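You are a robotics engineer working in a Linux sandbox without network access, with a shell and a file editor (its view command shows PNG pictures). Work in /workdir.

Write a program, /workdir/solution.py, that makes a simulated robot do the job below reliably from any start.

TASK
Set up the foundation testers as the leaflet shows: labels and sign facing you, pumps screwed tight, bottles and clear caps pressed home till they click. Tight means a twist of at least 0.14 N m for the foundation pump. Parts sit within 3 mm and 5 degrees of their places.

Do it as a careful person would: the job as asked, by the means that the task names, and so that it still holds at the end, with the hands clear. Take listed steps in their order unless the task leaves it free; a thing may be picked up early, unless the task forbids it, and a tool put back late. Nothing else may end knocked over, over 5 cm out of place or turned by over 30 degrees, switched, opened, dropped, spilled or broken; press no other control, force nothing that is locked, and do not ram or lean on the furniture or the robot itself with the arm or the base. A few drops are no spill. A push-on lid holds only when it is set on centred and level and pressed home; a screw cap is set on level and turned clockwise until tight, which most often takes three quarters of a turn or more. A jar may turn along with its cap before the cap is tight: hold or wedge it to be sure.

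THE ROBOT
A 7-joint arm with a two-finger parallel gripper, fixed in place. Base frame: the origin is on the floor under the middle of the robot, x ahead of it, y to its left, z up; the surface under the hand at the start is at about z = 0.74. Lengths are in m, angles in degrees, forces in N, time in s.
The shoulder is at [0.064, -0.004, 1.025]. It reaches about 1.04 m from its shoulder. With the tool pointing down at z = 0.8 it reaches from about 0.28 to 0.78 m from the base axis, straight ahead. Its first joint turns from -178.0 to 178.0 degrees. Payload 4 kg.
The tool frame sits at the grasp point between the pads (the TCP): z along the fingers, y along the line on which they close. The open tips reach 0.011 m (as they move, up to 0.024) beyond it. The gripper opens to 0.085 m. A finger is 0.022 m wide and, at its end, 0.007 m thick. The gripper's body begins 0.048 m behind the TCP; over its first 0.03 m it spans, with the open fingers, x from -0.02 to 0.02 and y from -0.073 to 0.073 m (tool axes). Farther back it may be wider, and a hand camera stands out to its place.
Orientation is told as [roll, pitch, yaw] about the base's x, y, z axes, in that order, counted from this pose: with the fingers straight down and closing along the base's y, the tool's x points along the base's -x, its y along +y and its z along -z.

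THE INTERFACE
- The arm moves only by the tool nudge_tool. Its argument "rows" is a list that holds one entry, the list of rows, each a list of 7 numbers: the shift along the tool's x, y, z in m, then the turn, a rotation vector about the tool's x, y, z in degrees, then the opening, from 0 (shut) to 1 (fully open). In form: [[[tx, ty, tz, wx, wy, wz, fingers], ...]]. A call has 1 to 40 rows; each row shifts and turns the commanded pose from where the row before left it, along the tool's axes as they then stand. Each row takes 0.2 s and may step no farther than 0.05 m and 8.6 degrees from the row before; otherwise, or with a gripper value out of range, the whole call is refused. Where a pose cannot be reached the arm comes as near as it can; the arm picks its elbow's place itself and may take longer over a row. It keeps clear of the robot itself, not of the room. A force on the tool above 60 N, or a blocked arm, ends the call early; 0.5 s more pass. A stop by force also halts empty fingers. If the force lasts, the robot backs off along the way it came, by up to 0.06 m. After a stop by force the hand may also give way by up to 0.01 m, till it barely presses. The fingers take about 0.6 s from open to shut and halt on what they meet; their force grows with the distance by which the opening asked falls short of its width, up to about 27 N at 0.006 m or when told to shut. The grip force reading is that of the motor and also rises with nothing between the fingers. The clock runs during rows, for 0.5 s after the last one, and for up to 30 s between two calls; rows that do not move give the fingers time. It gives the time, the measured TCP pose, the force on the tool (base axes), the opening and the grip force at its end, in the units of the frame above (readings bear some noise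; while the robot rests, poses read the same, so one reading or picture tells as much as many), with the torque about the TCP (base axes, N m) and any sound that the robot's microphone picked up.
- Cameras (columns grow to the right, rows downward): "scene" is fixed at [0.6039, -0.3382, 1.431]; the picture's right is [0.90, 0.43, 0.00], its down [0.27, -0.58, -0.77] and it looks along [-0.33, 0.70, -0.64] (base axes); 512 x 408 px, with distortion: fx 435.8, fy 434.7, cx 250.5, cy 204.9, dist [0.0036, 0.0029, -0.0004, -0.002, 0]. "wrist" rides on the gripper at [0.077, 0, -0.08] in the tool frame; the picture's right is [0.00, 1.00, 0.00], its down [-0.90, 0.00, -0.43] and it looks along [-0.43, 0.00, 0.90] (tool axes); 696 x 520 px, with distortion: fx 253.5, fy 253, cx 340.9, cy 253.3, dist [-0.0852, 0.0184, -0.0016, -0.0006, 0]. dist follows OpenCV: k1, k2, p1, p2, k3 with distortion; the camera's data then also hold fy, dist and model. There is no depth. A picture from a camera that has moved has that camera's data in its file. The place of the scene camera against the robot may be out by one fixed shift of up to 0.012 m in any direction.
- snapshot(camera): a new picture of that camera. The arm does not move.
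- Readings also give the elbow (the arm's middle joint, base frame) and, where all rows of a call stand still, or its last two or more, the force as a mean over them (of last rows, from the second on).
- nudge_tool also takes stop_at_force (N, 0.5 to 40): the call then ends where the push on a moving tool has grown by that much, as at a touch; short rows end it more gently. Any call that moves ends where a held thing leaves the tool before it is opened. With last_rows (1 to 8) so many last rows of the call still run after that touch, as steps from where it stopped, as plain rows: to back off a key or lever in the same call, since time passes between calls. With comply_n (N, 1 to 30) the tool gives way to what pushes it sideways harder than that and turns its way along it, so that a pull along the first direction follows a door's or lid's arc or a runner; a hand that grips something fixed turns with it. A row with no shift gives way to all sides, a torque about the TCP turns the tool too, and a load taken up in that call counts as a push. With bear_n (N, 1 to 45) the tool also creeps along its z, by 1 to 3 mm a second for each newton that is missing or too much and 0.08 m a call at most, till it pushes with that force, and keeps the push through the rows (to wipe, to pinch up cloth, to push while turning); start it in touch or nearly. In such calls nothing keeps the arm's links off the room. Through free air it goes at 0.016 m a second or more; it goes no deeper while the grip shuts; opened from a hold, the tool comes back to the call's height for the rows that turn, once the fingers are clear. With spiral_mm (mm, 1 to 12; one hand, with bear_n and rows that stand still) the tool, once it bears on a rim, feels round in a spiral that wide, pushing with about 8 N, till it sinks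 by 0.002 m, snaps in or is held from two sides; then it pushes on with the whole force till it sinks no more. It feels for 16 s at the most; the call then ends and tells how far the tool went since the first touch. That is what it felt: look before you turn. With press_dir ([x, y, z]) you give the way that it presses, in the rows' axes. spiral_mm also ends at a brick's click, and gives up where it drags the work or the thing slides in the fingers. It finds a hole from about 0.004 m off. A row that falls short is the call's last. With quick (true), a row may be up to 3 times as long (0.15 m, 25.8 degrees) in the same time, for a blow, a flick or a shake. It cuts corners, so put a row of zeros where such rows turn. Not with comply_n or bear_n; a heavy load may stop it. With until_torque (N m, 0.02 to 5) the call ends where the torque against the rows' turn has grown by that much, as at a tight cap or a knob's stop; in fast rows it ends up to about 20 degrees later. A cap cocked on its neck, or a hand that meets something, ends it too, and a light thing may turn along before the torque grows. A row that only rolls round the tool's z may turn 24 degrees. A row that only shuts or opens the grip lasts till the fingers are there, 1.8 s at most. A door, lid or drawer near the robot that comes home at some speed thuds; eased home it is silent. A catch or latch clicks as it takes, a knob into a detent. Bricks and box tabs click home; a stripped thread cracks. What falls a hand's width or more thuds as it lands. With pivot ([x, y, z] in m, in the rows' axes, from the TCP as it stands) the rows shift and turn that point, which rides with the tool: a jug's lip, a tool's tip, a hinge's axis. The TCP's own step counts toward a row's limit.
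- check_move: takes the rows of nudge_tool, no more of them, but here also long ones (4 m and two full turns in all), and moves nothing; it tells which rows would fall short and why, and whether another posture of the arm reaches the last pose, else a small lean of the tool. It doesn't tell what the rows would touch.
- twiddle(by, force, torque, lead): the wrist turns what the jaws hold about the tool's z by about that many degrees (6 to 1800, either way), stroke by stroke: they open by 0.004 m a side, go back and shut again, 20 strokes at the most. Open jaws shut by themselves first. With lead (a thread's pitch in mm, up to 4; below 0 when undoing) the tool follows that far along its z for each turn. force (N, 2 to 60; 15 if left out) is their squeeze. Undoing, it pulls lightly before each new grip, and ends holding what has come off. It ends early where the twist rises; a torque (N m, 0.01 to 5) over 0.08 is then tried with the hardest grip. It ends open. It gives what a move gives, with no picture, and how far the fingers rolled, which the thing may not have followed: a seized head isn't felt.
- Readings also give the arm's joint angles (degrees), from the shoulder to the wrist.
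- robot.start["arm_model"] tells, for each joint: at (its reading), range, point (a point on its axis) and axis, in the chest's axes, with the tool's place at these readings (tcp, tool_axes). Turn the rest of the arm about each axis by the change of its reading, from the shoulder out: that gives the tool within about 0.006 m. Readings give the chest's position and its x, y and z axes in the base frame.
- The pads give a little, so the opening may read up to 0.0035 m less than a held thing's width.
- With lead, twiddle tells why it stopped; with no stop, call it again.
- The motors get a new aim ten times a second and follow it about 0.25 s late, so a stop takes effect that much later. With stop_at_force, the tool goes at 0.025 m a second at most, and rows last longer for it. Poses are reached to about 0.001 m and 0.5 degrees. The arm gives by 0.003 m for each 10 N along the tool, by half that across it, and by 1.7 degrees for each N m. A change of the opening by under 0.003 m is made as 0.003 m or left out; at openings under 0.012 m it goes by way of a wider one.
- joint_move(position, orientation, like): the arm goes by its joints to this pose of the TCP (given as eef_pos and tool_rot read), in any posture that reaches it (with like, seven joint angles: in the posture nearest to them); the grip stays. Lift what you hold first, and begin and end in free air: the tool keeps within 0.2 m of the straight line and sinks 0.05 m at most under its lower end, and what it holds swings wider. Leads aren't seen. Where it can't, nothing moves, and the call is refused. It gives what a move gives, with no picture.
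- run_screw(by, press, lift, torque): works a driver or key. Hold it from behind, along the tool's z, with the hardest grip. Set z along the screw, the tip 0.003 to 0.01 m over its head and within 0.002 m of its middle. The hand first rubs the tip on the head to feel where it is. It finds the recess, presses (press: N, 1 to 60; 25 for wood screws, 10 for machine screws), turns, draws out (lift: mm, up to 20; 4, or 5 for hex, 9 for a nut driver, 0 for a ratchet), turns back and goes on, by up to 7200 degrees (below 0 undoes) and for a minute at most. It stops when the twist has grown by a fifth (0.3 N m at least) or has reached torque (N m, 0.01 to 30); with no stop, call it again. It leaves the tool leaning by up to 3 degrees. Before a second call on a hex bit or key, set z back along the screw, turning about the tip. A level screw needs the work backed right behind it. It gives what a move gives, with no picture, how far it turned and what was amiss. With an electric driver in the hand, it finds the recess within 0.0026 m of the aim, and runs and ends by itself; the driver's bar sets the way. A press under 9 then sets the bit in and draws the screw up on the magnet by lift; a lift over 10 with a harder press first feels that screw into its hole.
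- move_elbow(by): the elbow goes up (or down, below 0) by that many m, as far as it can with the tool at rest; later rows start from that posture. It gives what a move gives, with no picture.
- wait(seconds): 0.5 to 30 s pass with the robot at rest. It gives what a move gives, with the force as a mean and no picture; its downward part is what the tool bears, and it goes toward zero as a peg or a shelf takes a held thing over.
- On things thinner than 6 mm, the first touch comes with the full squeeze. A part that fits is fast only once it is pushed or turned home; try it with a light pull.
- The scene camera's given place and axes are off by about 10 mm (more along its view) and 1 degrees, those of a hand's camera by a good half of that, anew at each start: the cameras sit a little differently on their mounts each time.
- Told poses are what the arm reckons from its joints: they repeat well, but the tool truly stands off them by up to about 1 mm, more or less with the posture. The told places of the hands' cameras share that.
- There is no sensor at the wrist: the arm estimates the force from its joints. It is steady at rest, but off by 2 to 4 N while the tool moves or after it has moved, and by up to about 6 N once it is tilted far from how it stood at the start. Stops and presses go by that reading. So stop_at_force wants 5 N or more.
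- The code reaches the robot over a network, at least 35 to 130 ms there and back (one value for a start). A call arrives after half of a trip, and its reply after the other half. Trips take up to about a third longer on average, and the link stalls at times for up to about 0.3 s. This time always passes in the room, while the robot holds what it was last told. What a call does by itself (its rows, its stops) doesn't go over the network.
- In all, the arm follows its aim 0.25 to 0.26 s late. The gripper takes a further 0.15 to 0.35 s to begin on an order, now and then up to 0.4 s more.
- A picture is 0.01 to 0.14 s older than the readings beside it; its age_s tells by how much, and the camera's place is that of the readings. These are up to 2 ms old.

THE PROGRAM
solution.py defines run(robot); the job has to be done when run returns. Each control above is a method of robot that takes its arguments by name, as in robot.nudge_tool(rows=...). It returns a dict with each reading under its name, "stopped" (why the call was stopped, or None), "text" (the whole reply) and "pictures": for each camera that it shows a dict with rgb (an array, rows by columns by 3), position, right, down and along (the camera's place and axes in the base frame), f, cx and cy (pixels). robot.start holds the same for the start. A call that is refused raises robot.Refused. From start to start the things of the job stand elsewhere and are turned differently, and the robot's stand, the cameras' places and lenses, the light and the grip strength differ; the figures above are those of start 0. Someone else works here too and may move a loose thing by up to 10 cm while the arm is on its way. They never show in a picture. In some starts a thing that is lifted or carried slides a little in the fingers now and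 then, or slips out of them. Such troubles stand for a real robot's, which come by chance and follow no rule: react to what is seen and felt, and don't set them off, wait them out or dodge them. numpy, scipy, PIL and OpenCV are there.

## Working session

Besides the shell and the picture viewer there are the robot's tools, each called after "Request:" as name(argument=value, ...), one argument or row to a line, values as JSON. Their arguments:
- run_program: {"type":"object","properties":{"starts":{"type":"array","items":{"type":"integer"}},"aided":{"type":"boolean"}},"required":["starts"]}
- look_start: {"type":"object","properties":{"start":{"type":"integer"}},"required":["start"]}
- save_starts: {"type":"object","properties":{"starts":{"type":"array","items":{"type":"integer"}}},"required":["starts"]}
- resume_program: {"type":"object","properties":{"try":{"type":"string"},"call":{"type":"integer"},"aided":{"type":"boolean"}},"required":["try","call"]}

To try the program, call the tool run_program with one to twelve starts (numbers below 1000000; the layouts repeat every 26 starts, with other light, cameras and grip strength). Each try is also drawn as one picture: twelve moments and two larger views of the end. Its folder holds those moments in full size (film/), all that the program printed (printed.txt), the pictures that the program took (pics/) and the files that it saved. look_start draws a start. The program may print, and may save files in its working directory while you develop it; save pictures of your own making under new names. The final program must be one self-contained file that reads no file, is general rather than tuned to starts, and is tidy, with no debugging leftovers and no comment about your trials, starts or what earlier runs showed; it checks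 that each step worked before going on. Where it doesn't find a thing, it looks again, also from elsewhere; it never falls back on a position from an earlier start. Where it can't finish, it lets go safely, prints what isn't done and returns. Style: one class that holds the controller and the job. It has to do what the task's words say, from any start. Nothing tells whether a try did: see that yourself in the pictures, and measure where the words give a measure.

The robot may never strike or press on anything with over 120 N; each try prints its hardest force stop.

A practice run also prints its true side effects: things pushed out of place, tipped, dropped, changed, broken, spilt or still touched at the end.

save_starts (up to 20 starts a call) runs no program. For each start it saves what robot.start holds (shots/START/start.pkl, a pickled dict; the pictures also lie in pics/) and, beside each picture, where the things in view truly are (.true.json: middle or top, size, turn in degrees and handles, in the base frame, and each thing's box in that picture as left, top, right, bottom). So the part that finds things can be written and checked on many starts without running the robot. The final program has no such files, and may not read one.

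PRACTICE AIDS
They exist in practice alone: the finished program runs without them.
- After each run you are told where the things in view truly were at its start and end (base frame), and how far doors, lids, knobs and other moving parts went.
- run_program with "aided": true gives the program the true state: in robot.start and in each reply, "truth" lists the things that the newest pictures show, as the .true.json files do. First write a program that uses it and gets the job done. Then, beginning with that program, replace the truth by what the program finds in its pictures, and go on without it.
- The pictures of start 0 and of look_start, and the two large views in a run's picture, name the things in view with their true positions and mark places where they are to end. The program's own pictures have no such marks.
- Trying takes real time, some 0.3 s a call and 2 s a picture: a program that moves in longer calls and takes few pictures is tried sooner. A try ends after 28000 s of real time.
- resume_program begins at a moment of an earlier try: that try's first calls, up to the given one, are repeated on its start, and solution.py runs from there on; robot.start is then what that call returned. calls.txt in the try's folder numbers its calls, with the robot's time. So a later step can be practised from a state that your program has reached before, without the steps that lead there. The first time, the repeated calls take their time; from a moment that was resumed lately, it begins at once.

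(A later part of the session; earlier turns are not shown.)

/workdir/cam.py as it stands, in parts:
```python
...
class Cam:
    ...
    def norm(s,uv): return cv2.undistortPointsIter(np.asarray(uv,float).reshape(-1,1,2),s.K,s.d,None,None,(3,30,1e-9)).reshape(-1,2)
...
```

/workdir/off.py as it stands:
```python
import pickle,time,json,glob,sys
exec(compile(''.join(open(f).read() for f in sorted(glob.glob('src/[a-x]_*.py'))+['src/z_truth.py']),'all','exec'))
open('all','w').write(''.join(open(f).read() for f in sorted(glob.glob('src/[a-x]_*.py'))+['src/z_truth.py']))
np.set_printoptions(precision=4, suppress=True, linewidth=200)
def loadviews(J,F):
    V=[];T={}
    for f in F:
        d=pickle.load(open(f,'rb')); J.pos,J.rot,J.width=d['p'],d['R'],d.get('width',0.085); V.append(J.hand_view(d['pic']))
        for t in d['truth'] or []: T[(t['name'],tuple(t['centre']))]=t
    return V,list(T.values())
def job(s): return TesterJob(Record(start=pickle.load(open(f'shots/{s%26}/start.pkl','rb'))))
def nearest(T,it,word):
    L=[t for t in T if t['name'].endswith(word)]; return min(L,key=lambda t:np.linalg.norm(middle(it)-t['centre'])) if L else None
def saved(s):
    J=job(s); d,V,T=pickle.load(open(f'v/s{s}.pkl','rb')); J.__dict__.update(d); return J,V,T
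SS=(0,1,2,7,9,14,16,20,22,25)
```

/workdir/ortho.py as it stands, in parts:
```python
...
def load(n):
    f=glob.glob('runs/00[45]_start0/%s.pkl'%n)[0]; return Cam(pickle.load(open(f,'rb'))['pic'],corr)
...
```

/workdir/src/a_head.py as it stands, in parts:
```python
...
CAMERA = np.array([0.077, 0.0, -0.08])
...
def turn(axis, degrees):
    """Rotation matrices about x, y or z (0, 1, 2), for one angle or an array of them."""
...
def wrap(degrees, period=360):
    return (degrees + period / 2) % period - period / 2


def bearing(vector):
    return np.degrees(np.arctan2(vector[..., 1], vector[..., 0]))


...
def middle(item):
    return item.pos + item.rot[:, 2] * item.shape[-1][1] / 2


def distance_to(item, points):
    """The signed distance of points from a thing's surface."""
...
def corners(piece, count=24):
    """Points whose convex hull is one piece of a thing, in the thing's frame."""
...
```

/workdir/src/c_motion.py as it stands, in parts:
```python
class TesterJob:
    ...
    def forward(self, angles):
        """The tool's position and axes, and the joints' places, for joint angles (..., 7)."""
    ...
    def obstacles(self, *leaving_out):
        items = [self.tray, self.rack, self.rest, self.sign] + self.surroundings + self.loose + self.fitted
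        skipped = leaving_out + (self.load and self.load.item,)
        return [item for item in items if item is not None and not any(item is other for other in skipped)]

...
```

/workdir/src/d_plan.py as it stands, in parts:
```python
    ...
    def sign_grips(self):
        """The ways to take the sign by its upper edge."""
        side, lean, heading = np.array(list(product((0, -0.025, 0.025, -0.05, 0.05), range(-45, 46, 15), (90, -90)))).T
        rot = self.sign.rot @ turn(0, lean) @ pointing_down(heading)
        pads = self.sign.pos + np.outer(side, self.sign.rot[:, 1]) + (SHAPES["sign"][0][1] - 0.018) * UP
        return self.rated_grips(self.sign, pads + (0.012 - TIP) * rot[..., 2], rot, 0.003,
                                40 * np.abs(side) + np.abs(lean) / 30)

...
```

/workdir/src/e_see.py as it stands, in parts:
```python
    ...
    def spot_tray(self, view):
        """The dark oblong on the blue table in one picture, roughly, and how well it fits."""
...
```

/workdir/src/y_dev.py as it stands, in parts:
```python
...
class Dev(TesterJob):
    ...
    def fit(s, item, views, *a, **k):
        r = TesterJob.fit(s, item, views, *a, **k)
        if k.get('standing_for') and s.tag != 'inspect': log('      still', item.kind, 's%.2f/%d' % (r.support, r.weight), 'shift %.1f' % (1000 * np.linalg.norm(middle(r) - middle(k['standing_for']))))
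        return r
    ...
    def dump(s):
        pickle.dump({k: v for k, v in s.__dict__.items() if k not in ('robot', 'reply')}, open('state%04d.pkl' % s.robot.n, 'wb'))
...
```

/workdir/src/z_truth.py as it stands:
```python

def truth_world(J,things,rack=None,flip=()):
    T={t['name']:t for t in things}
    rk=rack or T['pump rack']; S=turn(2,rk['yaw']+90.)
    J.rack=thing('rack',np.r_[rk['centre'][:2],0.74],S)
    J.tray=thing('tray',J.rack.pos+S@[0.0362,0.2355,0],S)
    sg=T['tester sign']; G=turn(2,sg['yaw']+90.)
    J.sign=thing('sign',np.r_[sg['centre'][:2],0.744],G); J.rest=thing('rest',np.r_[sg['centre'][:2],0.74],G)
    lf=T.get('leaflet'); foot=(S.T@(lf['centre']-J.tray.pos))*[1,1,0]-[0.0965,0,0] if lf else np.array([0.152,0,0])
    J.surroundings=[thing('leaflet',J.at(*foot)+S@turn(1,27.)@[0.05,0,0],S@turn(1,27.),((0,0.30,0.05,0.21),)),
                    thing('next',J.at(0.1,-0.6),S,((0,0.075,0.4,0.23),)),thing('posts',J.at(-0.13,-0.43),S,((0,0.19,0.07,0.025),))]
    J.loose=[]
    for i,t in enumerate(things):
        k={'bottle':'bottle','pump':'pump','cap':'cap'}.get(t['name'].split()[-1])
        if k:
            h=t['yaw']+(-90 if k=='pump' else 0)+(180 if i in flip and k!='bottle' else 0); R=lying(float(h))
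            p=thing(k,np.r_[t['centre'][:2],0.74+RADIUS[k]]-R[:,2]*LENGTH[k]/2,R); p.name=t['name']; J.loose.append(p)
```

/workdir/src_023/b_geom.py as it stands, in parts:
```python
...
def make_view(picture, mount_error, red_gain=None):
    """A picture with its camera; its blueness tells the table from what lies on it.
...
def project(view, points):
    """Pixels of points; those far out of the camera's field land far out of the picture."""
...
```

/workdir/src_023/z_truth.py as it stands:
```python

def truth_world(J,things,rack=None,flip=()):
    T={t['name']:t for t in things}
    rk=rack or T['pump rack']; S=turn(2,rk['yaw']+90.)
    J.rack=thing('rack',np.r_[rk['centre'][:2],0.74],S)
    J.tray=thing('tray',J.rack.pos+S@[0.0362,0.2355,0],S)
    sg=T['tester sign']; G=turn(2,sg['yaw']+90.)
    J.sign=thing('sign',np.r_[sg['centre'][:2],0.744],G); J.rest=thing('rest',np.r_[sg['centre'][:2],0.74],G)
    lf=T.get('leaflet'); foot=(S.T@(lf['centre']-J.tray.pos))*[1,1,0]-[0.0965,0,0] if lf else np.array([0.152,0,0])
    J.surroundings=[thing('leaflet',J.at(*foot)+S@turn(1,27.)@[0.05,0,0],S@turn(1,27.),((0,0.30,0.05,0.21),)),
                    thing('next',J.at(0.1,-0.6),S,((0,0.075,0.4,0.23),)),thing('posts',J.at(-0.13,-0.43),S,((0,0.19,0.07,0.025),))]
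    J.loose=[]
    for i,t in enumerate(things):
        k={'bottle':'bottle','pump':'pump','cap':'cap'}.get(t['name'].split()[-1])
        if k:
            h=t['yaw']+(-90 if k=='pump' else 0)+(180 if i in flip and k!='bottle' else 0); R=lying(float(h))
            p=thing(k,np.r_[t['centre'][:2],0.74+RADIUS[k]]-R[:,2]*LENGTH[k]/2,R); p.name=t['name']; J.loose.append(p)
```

View /workdir/v/a.png

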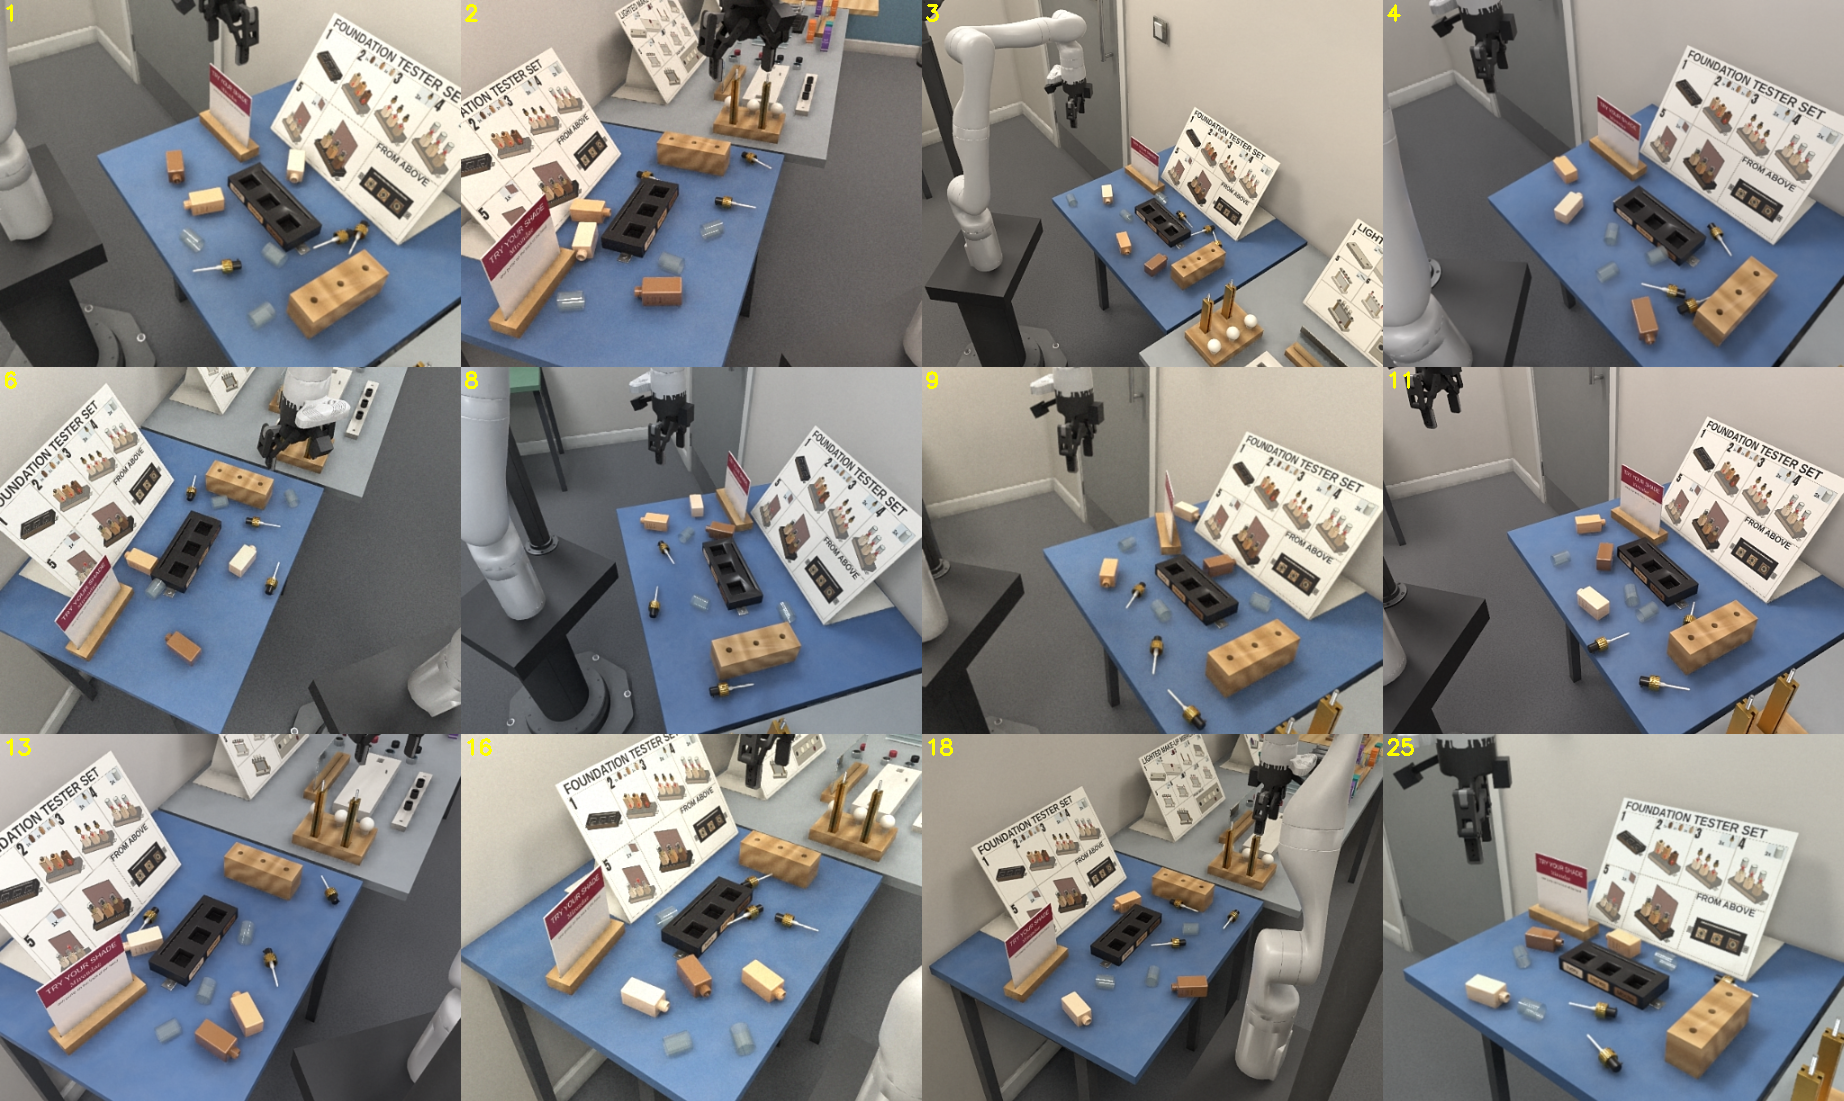

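View /workdir/v/b.png

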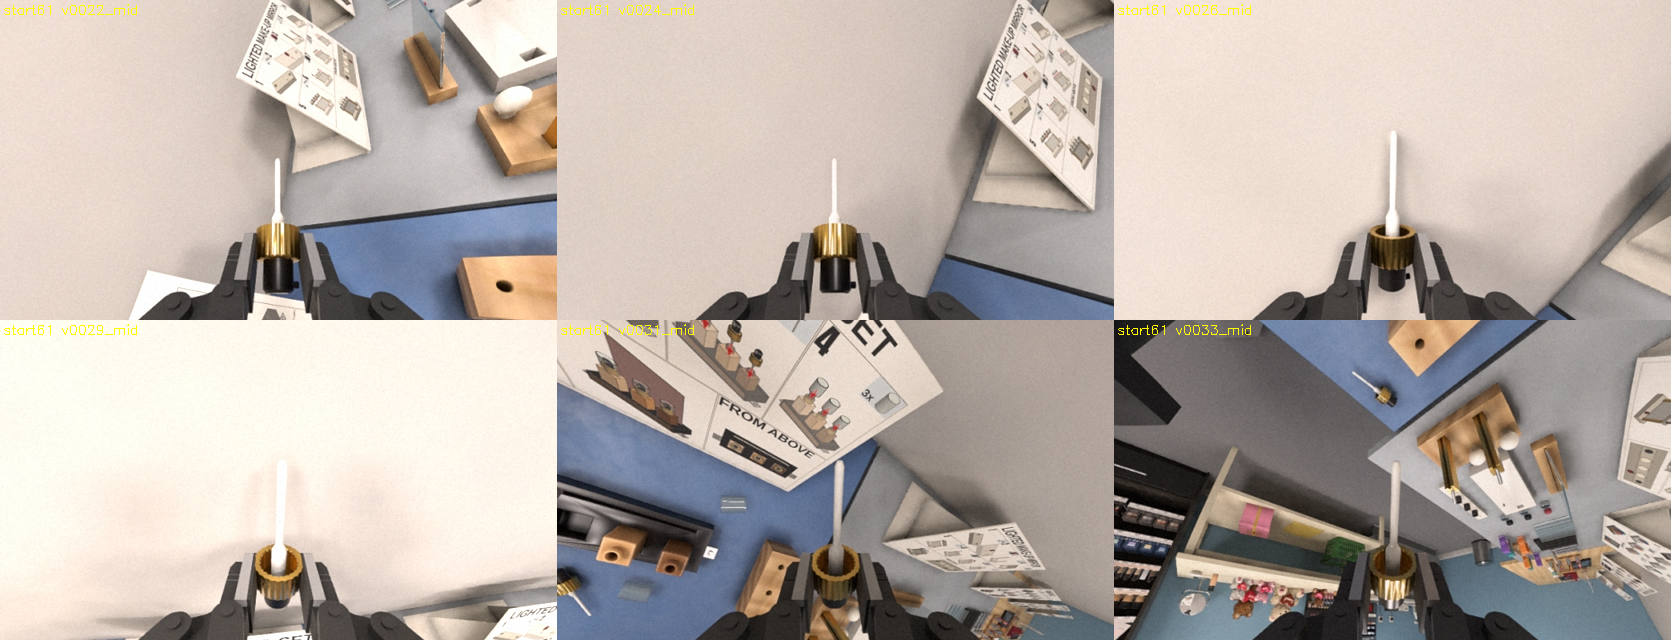

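```bash
cd /workdir
cat > t21.py <<'E'
from off import *
J=job(66); J.__dict__.update(pickle.load(open('runs/028_start66/state0417.pkl','rb')))
print(J.root,np.array(J.links),J.limits)
for q in ([101,24,33,111,-59,-4,-61],[102,24,35,110,-56,-1,-66],[103,23,38,110,-49,6,-75],[104,23,40,110,-45,9,-80],[98,22,35,110,-40,14,-89]):
    p,R,pl=J.forward(np.array(q,float)); print(q,'tcp',p,'z',R[:,2],'cam',p+R@CAMERA,'wrist',pl[5],'elbow',pl[3])
print(J.tray.pos, J.table.pos, J.table.shape)
for s in (0,8,11,18,14,66%26):
    st=pickle.load(open(f'shots/{s}/start.pkl','rb')); print(s,st['pictures']['scene']['position'])
J=job(77); J.__dict__.update(pickle.load(open('runs/028_start77/state0619.pkl','rb')))
print(J.tray.pos, J.sign.pos, len(J.sign_grips()))
E
python3 t21.py; grep REFUSED runs/028_start66/log.txt | sed 's/.*\[/[/' | tr '\n' ' '; python3 - <<'E'
import pickle,numpy as np,cv2
ims=[]
for s in (0,14,19,20,15,17):
    st=pickle.load(open(f'/workdir/shots/{s}/start.pkl','rb')); im=st['pictures']['scene']['rgb'].copy(); cv2.putText(im,str(s),(3,20),0,0.7,(255,255,0),2); ims.append(im)
cv2.imwrite('/workdir/v/a.png',np.vstack([np.hstack(ims[i:i+3]) for i in range(0,6,3)])[...,::-1])
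E
```

```text
[0.0599 0.0001 0.8964] [[ 0.     -0.0054  0.1284]
 [-0.0001 -0.0064  0.2103]
 [ 0.0001  0.0064  0.2104]
 [-0.0001  0.0063  0.2084]
 [-0.      0.0002  0.106 ]
 [ 0.      0.0002  0.1675]
 [ 0.     -0.      0.142 ]] [[-175.  175.]
 [-126.  126.]
 [-175.  175.]
 [   2.  145.]
 [-175.  175.]
 [-117.  117.]
 [-175.  175.]]
[101, 24, 33, 111, -59, -4, -61] tcp [0.288  0.5851 1.0164] z [ 0.4467  0.6593 -0.6048] cam [0.3098 0.4826 1.053 ] wrist [0.1498 0.3809 1.2035] elbow [0.033  0.1724 1.4077]
[102, 24, 35, 110, -56, -1, -66] tcp [0.2841 0.5892 1.0195] z [ 0.4235  0.6653 -0.6148] cam [0.307  0.4861 1.0539] wrist [0.1531 0.3831 1.2097] elbow [0.0301 0.1721 1.4077]
[103, 23, 38, 110, -49, 6, -75] tcp [0.2736 0.5766 1.0114] z [ 0.3627  0.6457 -0.6719] cam [0.2997 0.4745 1.0464] wrist [0.1614 0.3766 1.2193] elbow [0.0287 0.1653 1.4106]
[104, 23, 40, 110, -45, 9, -80] tcp [0.2715 0.5679 1.0048] z [ 0.347   0.6232 -0.7009] cam [0.2976 0.4664 1.0416] wrist [0.1642 0.3749 1.2217] elbow [0.026  0.1649 1.4105]
[98, 22, 35, 110, -40, 14, -89] tcp [0.2673 0.5495 0.9859] z [ 0.2809  0.5823 -0.7629] cam [0.2926 0.4477 1.0224] wrist [0.1805 0.3691 1.222 ] elbow [0.044  0.1605 1.4135]
[0.4459 0.3247 0.74  ] [0.4728 0.3515 0.74  ] ((-0.001, 0, np.float64(0.28000000000000025), np.float64(0.3460000000000003)),)
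0 [ 0.6039 -0.3382  1.431 ]
8 [ 0.6574 -0.2706  1.467 ]
11 [ 0.5825 -0.3589  1.4107]
18 [-0.0589  0.6588  1.6115]
14 [-0.1862  0.428   1.5466]
14 [-0.1862  0.428   1.5466]
[0.6226 0.2908 0.74  ] [0.5281 0.5195 0.744 ] 1
[101.  29.   0. 138. -93. -44.  19.] [101.  29.   0. 138. -93. -44.  19.] [ 98.  29.   0. 137. -86. -38.   8.] [ 97.  29.   0. 136. -82. -36.   3.] [ 98.  29.   0. 137. -86. -38.   8.] [101.  29.   0. 138. -93. -44.  19.] [100.  29.   0. 137. -90. -41.  13.] [101.  29.   0. 138. -93. -44.  19.] [103.  23.  40. 110. -45.   9. -80.] [103.  23.  40. 110. -45.   9. -80.] [ 98.  23.  35. 110. -40.  14. -88.] [ 98.  23.  35. 110. -40.  14. -88.] [103.  23.  40. 110. -45.   9. -80.] [101.  23.  38. 110. -43.  11. -84.] [103.  23.  40. 110. -45.   9. -80.] [ 99.  25.  27. 112. -73. -17. -42.] [101.  24.  33. 111. -59.  -4. -61.] [102.  23.  37. 110. -52.   3. -70.] [103.  23.  38. 110. -49.   6. -75.] [102.  23.  37. 110. -52.   3. -70.] [101.  24.  33. 111. -59.  -4. -61.] [102.  24.  35. 110. -56.  -1. -66.] [104.  23.  40. 110. -45.   9. -80.] [104.  23.  40. 110. -45.   9. -80.] [ 98.  22.  35. 110. -40.  14. -89.] [ 98.  22.  35. 110. -40.  14. -89.] [104.  23.  40. 110. -45.   9. -80.] [101.  23.  38. 110. -43.  11. -84.] [104.  23.  40. 110. -45.   9. -80.] 
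```

View /workdir/v/a.png

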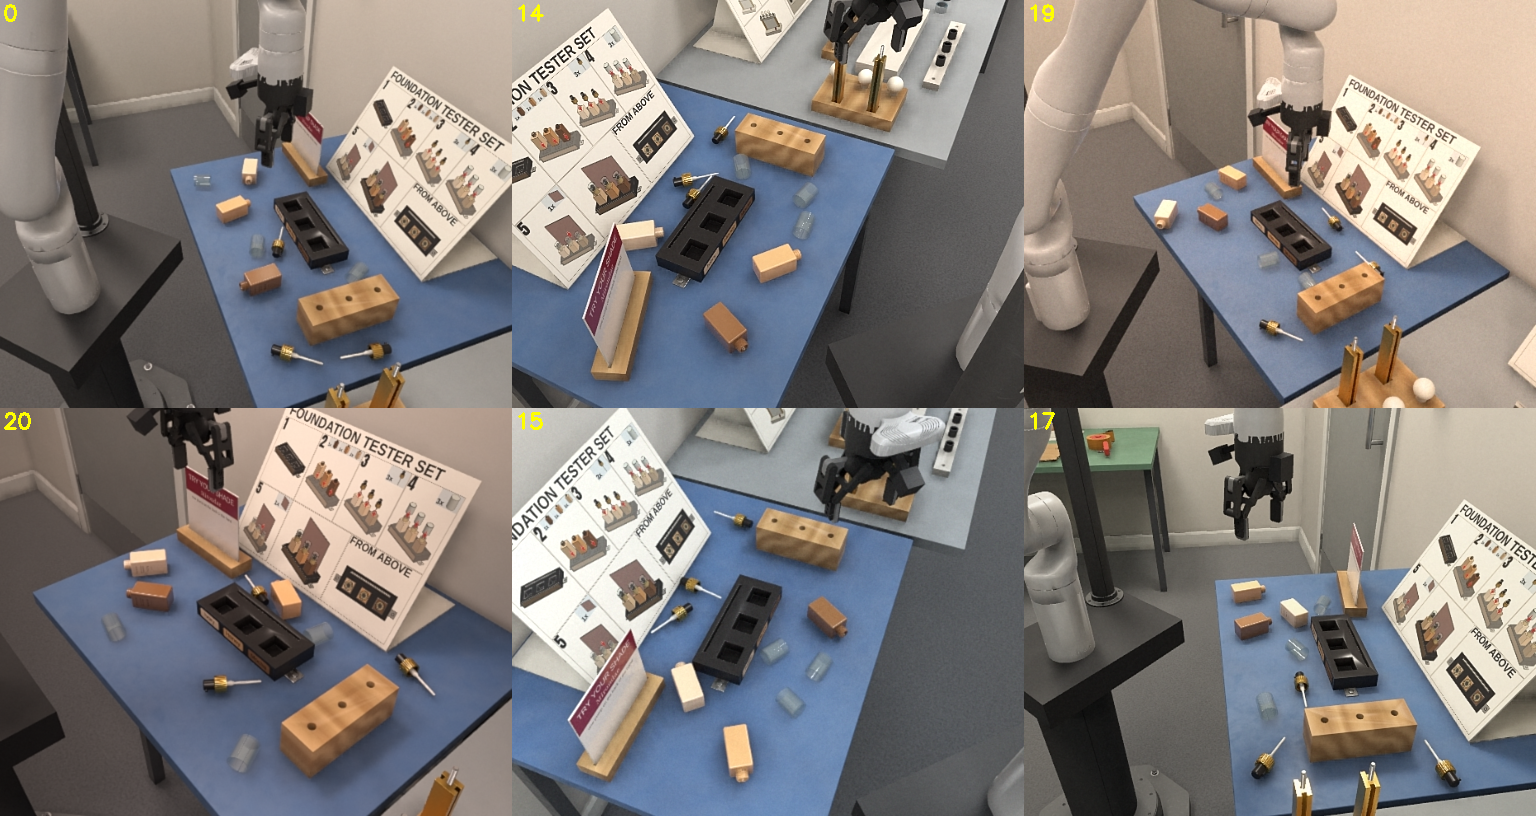

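```bash
cd /workdir; cat > t21.py <<'E'
from off import *
def ground(s,px,z=0.745):
    st=pickle.load(open(f'shots/{s}/start.pkl','rb')); v=make_view(st['pictures']['scene'],np.zeros(6))
    d=v.rot@np.r_[(np.array(px)-v.centre)/v.focal,1]; return v.pos+d*(z-v.pos[2])/d[2]
print(ground(0,(93,223)),ground(17,(81,188)),ground(8,((541-461)/.9,(545-367)/.9)))
print('corners',ground(0,(180,240)),ground(0,(63,372)),ground(17,(158,210)),ground(17,(65,290)))
print('base',ground(0,(72,295)),ground(17,(45,240)))
ims=[]
for s in range(26):
    st=pickle.load(open(f'shots/{s}/start.pkl','rb')); v=make_view(st['pictures']['scene'],np.zeros(6)); im=st['pictures']['scene']['rgb'].copy()
    for y,c in ((0.17,(255,0,0)),(-0.17,(0,255,0))):
        p=project(v,np.array([(-0.05,y,z) for z in np.arange(0.74,1.6,0.05)]))
        for a in p: cv2.circle(im,tuple(int(x) for x in np.clip(a,-999,999)),4,c,-1)
    im=cv2.resize(im,None,fx=.5,fy=.5); cv2.putText(im,str(s),(3,20),0,0.7,(255,255,0),2); ims.append(im)
ims+= [ims[0]*0]*2
cv2.imwrite('/workdir/v/a.png',np.vstack([np.hstack(ims[i:i+7]) for i in range(0,28,7)])[...,::-1])
E
python3 t21.py
```

```text
[-0.0579  0.1944  0.745 ] [-0.0743  0.1744  0.745 ] [-0.0716  0.1899  0.745 ]
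corners [0.1584 0.233  0.745 ] [ 0.1524 -0.1232  0.745 ] [0.1485 0.2189 0.745 ] [ 0.2015 -0.0702  0.745 ]
base [0.0496 0.0091 0.745 ] [ 0.039  -0.0028  0.745 ]
```

View /workdir/v/a.png

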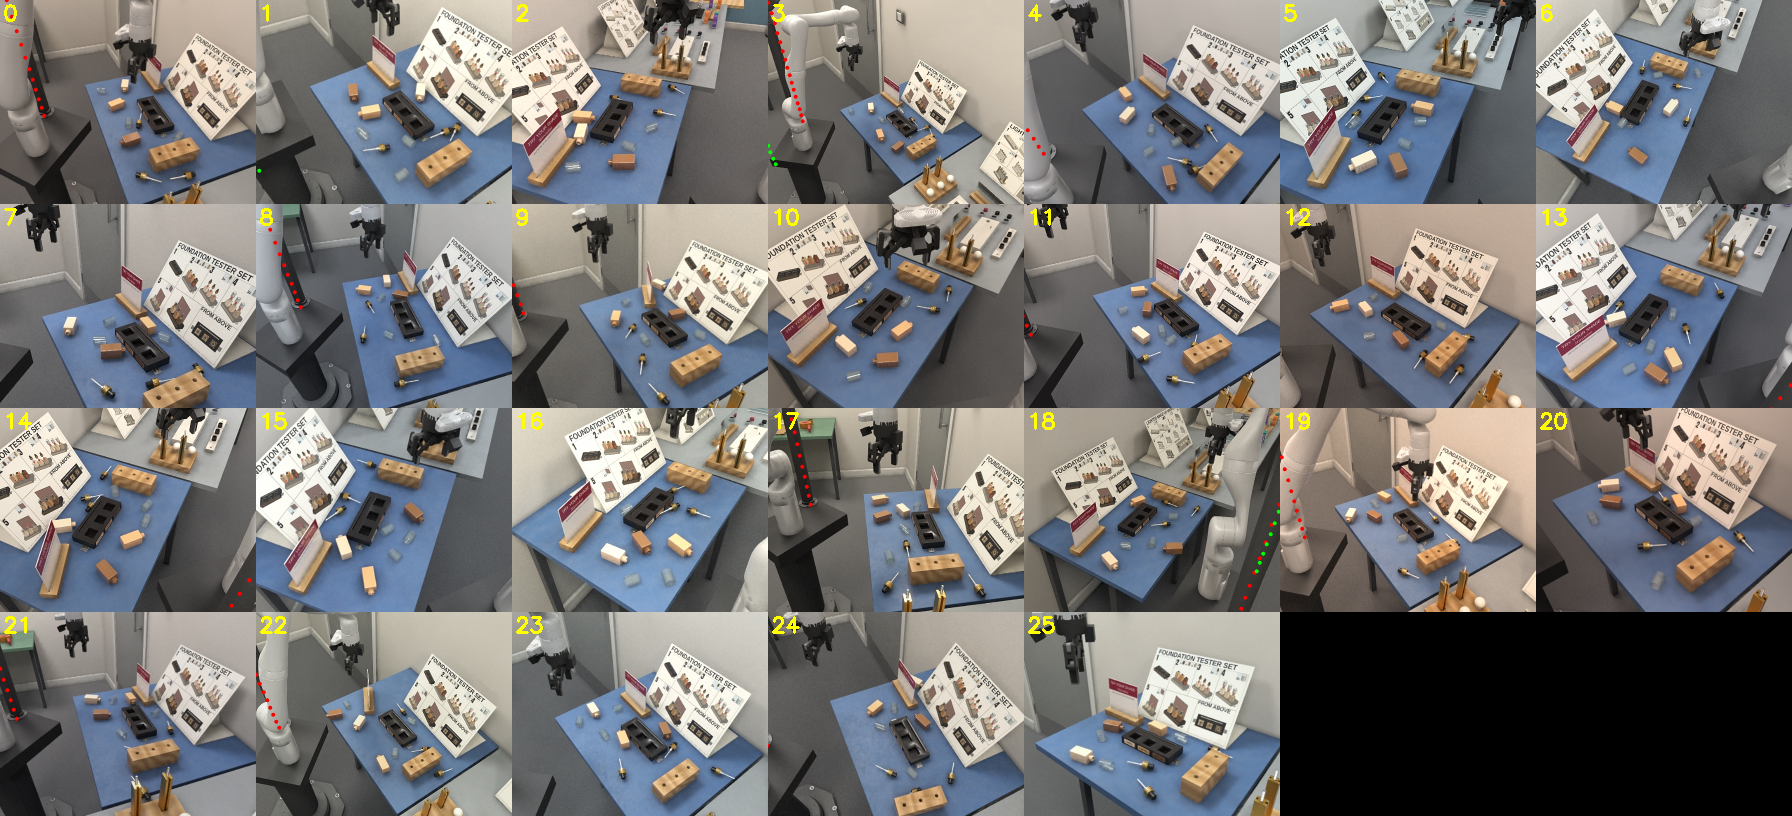

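```bash
cd /workdir
cp -r src src_028; cat > lay.py <<'E'
from off import *
out={}
for s in range(26):
    T=json.load(open(glob.glob(f'shots/{s}/pics/*scene*.true.json')[0]))['things']+json.load(open(glob.glob(f'shots/{s}/pics/*wrist*.true.json')[0]))['things']
    T=list({(t['name'],tuple(t['centre'])):t for t in T}.values())
    J=job(s); st=pickle.load(open(f'shots/{s}/start.pkl','rb')); v=make_view(st['pictures']['scene'],np.zeros(6))
    sc,tr=J.spot_tray(v); J.tray=tr; J.fit(tr,[v],(14,14,10,5,3))
    yaw=round(bearing(tr.rot[:,0])/45)*45; S=turn(2,float(yaw)); p=tr.pos@S
    rk=np.round((p[:2]-(0.036,0.2355)-(0.01,0.03))/0.05)*0.05+(0.01,0.03)
    known=[t for t in T if t['name']=='pump rack']
    lf=[t for t in T if t['name']=='leaflet']
    for f in glob.glob('runs/*_start*/v0*.pkl'):
        if (not lf or not known) and int(f.split('_start')[1].split('/')[0])%26==s and int(f.split('/v')[1][:4])<30:
            try: tt=pickle.load(open(f,'rb'))['truth'] or []
            except Exception: continue
            lf=lf or [t for t in tt if t['name']=='leaflet']; known=known or [t for t in tt if t['name']=='pump rack']
    print(s,yaw,p[:2]-(0.036,0.2355),rk,known and (np.array(known[0]['centre'])@S)[:2],lf and ((np.array(lf[0]['centre'])@S)[:2]-rk-(0.036,0.2355)))
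    T=[t for t in T if t['name'] not in('pump rack','leaflet')]+lf[:1]
    T.append(known[0] if known else dict(name='pump rack',centre=S@np.r_[rk,0.771],yaw=yaw-90.))
    out[s]=T
pickle.dump(out,open('v/layouts.pkl','wb'))
E
python3 lay.py
```

```text
0 45 [ 0.5263 -0.2474] [ 0.51 -0.27] [ 0.5105 -0.2701] [ 0.2474 -0.0009]
1 0 [ 0.4445 -0.4583] [ 0.46 -0.47] [ 0.46 -0.47] [ 0.248  -0.0005]
2 45 [ 0.5781 -0.4275] [ 0.56 -0.42] [ 0.56 -0.42] [ 0.2476 -0.0001]
3 45 [ 0.5397 -0.4525] [ 0.56 -0.47] [] []
4 45 [ 0.5229 -0.3219] [ 0.51 -0.32] [] []
5 45 [ 0.613  -0.3986] [ 0.61 -0.42] [] []
6 45 [ 0.6045 -0.3835] [ 0.61 -0.37] [ 0.6102 -0.3698] [0.2407 0.0115]Traceback (most recent call last):
  File "/workdir/lay.py", line 13, in <module>
    if (not lf or not known) and int(f.split('_start')[1].split('/')[0])%26==s and int(f.split('/v')[1][:4])<30:
                                                                                   ~~~^^^^^^^^^^^^^^^^^^^^^^
ValueError: invalid literal for int() with base 10: '0.pk'
```

```bash
cd /workdir; sed -i "s#runs/\*_start\*/v0\*.pkl#runs/*_start*/v00[012]?_*.pkl#" lay.py; python3 lay.py; python3 - <<'E'
import pickle,sys; sys.path.insert(0,'/workdir')
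import os; os.chdir('/workdir')
from off import *
L=pickle.load(open('v/layouts.pkl','rb'))
import collections
P=collections.defaultdict(list)
canvas=[]
for s,T in L.items():
    J=job(s); truth_world(J,T)
    for p in J.loose+[J.sign]: 
        c=(middle(p)-J.tray.pos)@J.tray.rot
        ring=np.vstack([corners(pc,8) for pc in p.shape])@p.rot.T+p.pos
        sp=np.vstack([np.linspace(ring[i],ring[j],8) for i in range(len(ring)) for j in range(i)])
        g=min(distance_to(o,sp).min() for o in J.obstacles(p) if not(p.kind=='sign' and o.kind=='rest'))
        P[p.kind].append((*c[:2],g,np.linalg.norm(middle(p)[:2]-(0.06,0)),wrap(bearing(p.rot[:,0])-bearing(J.tray.rot[:,0]))))
for k,v in P.items():
    v=np.array(v); print(k,len(v)); print(np.percentile(v,[0,5,25,50,75,95,100],axis=0).T)
E
```

```text
0 45 [ 0.5263 -0.2474] [ 0.51 -0.27] [ 0.5105 -0.2701] [ 0.2474 -0.0009]
1 0 [ 0.4445 -0.4583] [ 0.46 -0.47] [ 0.46 -0.47] [ 0.248  -0.0005]
2 45 [ 0.5781 -0.4275] [ 0.56 -0.42] [ 0.56 -0.42] [ 0.2476 -0.0001]
3 45 [ 0.5397 -0.4525] [ 0.56 -0.47] [] []
4 45 [ 0.5229 -0.3219] [ 0.51 -0.32] [] []
5 45 [ 0.613  -0.3986] [ 0.61 -0.42] [] []
6 45 [ 0.6045 -0.3835] [ 0.61 -0.37] [ 0.6102 -0.3698] [0.2407 0.0115]
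7 45 [ 0.5606 -0.3669] [ 0.56 -0.37] [] []
8 45 [ 0.5258 -0.2967] [ 0.51 -0.32] [] [0.2453 0.0074]
9 45 [ 0.5417 -0.4912] [ 0.56 -0.47] [ 0.56   -0.4695] [0.2518 0.0061]
10 45 [ 0.5793 -0.4057] [ 0.56 -0.42] [] []
11 45 [ 0.6154 -0.298 ] [ 0.61 -0.32] [] []
12 45 [ 0.5271 -0.2837] [ 0.51 -0.27] [] []
13 45 [ 0.5132 -0.3522] [ 0.51 -0.37] [ 0.5098 -0.3203] []
14 45 [ 0.5184 -0.3508] [ 0.51 -0.37] [ 0.5098 -0.3203] [0.2474 0.0496]
15 45 [ 0.5104 -0.4053] [ 0.51 -0.42] [ 0.5105 -0.42  ] []
16 0 [ 0.4643 -0.5376] [ 0.46 -0.52] [ 0.46 -0.47] [ 0.215  -0.0595]
17 45 [ 0.5514 -0.3637] [ 0.56 -0.37] [ 0.56   -0.3705] []
18 0 [ 0.5082 -0.4691] [ 0.51 -0.47] [ 0.46 -0.42] []
19 45 [ 0.5105 -0.2718] [ 0.51 -0.27] [ 0.5098 -0.3203] [ 0.2523 -0.0652]
20 0 [ 0.4939 -0.4011] [ 0.51 -0.42] [ 0.46 -0.42] [0.189  0.0355]
21 45 [ 0.5828 -0.2818] [ 0.56 -0.27] [] []
22 45 [ 0.5382 -0.4154] [ 0.56 -0.42] [ 0.5105 -0.42  ] [ 0.1783 -0.0793]
23 45 [ 0.6244 -0.2358] [ 0.61 -0.22] [ 0.6095 -0.2701] [ 0.2442 -0.0699]
24 45 [ 0.5972 -0.3012] [ 0.61 -0.32] [ 0.5621 -0.3359] [0.2506 0.0067]
25 45 [ 0.6194 -0.4628] [ 0.61 -0.47] [ 0.6102 -0.4702] [ 0.2478 -0.0003]
bottle 78
[[  -0.2282   -0.1906   -0.1458   -0.0944   -0.0012    0.1027    0.1851]
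 [  -0.1473   -0.1079    0.0493    0.1385    0.2182    0.2832    0.3285]
 [  -0.0079    0.0031    0.0206    0.0356    0.0498    0.0686    0.0904]
 [   0.2287    0.3294    0.3968    0.4547    0.5584    0.6983    0.8201]
 [-177.     -147.15    -94.5      11.5     105.      155.6     174.    ]]
pump 78
[[  -0.22     -0.1996   -0.1535   -0.0582    0.0891    0.124     0.1343]
 [  -0.3825   -0.3129   -0.2238   -0.1358   -0.0674    0.0495    0.1083]
 [  -0.0258   -0.008     0.0079    0.0266    0.0356    0.0566    0.0808]
 [   0.3103    0.3972    0.4544    0.5615    0.6554    0.7459    0.8205]
 [-176.     -163.9    -102.75     72.      131.75    172.45    178.    ]]
cap 78
[[  -0.2062   -0.1807   -0.1339   -0.0914   -0.0072    0.0922    0.1081]
 [  -0.2638   -0.1723   -0.0815    0.0212    0.158     0.2503    0.2865]
 [  -0.0119    0.0018    0.0237    0.0291    0.039     0.064     0.0924]
 [   0.2304    0.333     0.421     0.4825    0.555     0.66      0.7461]
 [-174.     -154.3     -97.      -21.5      74.75    157.8     173.    ]]
sign 26
[[ -0.0185   0.0315   0.0752   0.0931   0.1002   0.1086   0.1308]
 [  0.166    0.182    0.2222   0.2321   0.2396   0.2686   0.2793]
 [  0.022    0.0318   0.0388   0.047    0.0505   0.0607   0.0642]
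 [  0.484    0.5035   0.601    0.6416   0.6767   0.7242   0.7307]
 [-29.     -22.75    -0.75     0.       2.5      9.75    21.    ]]
```

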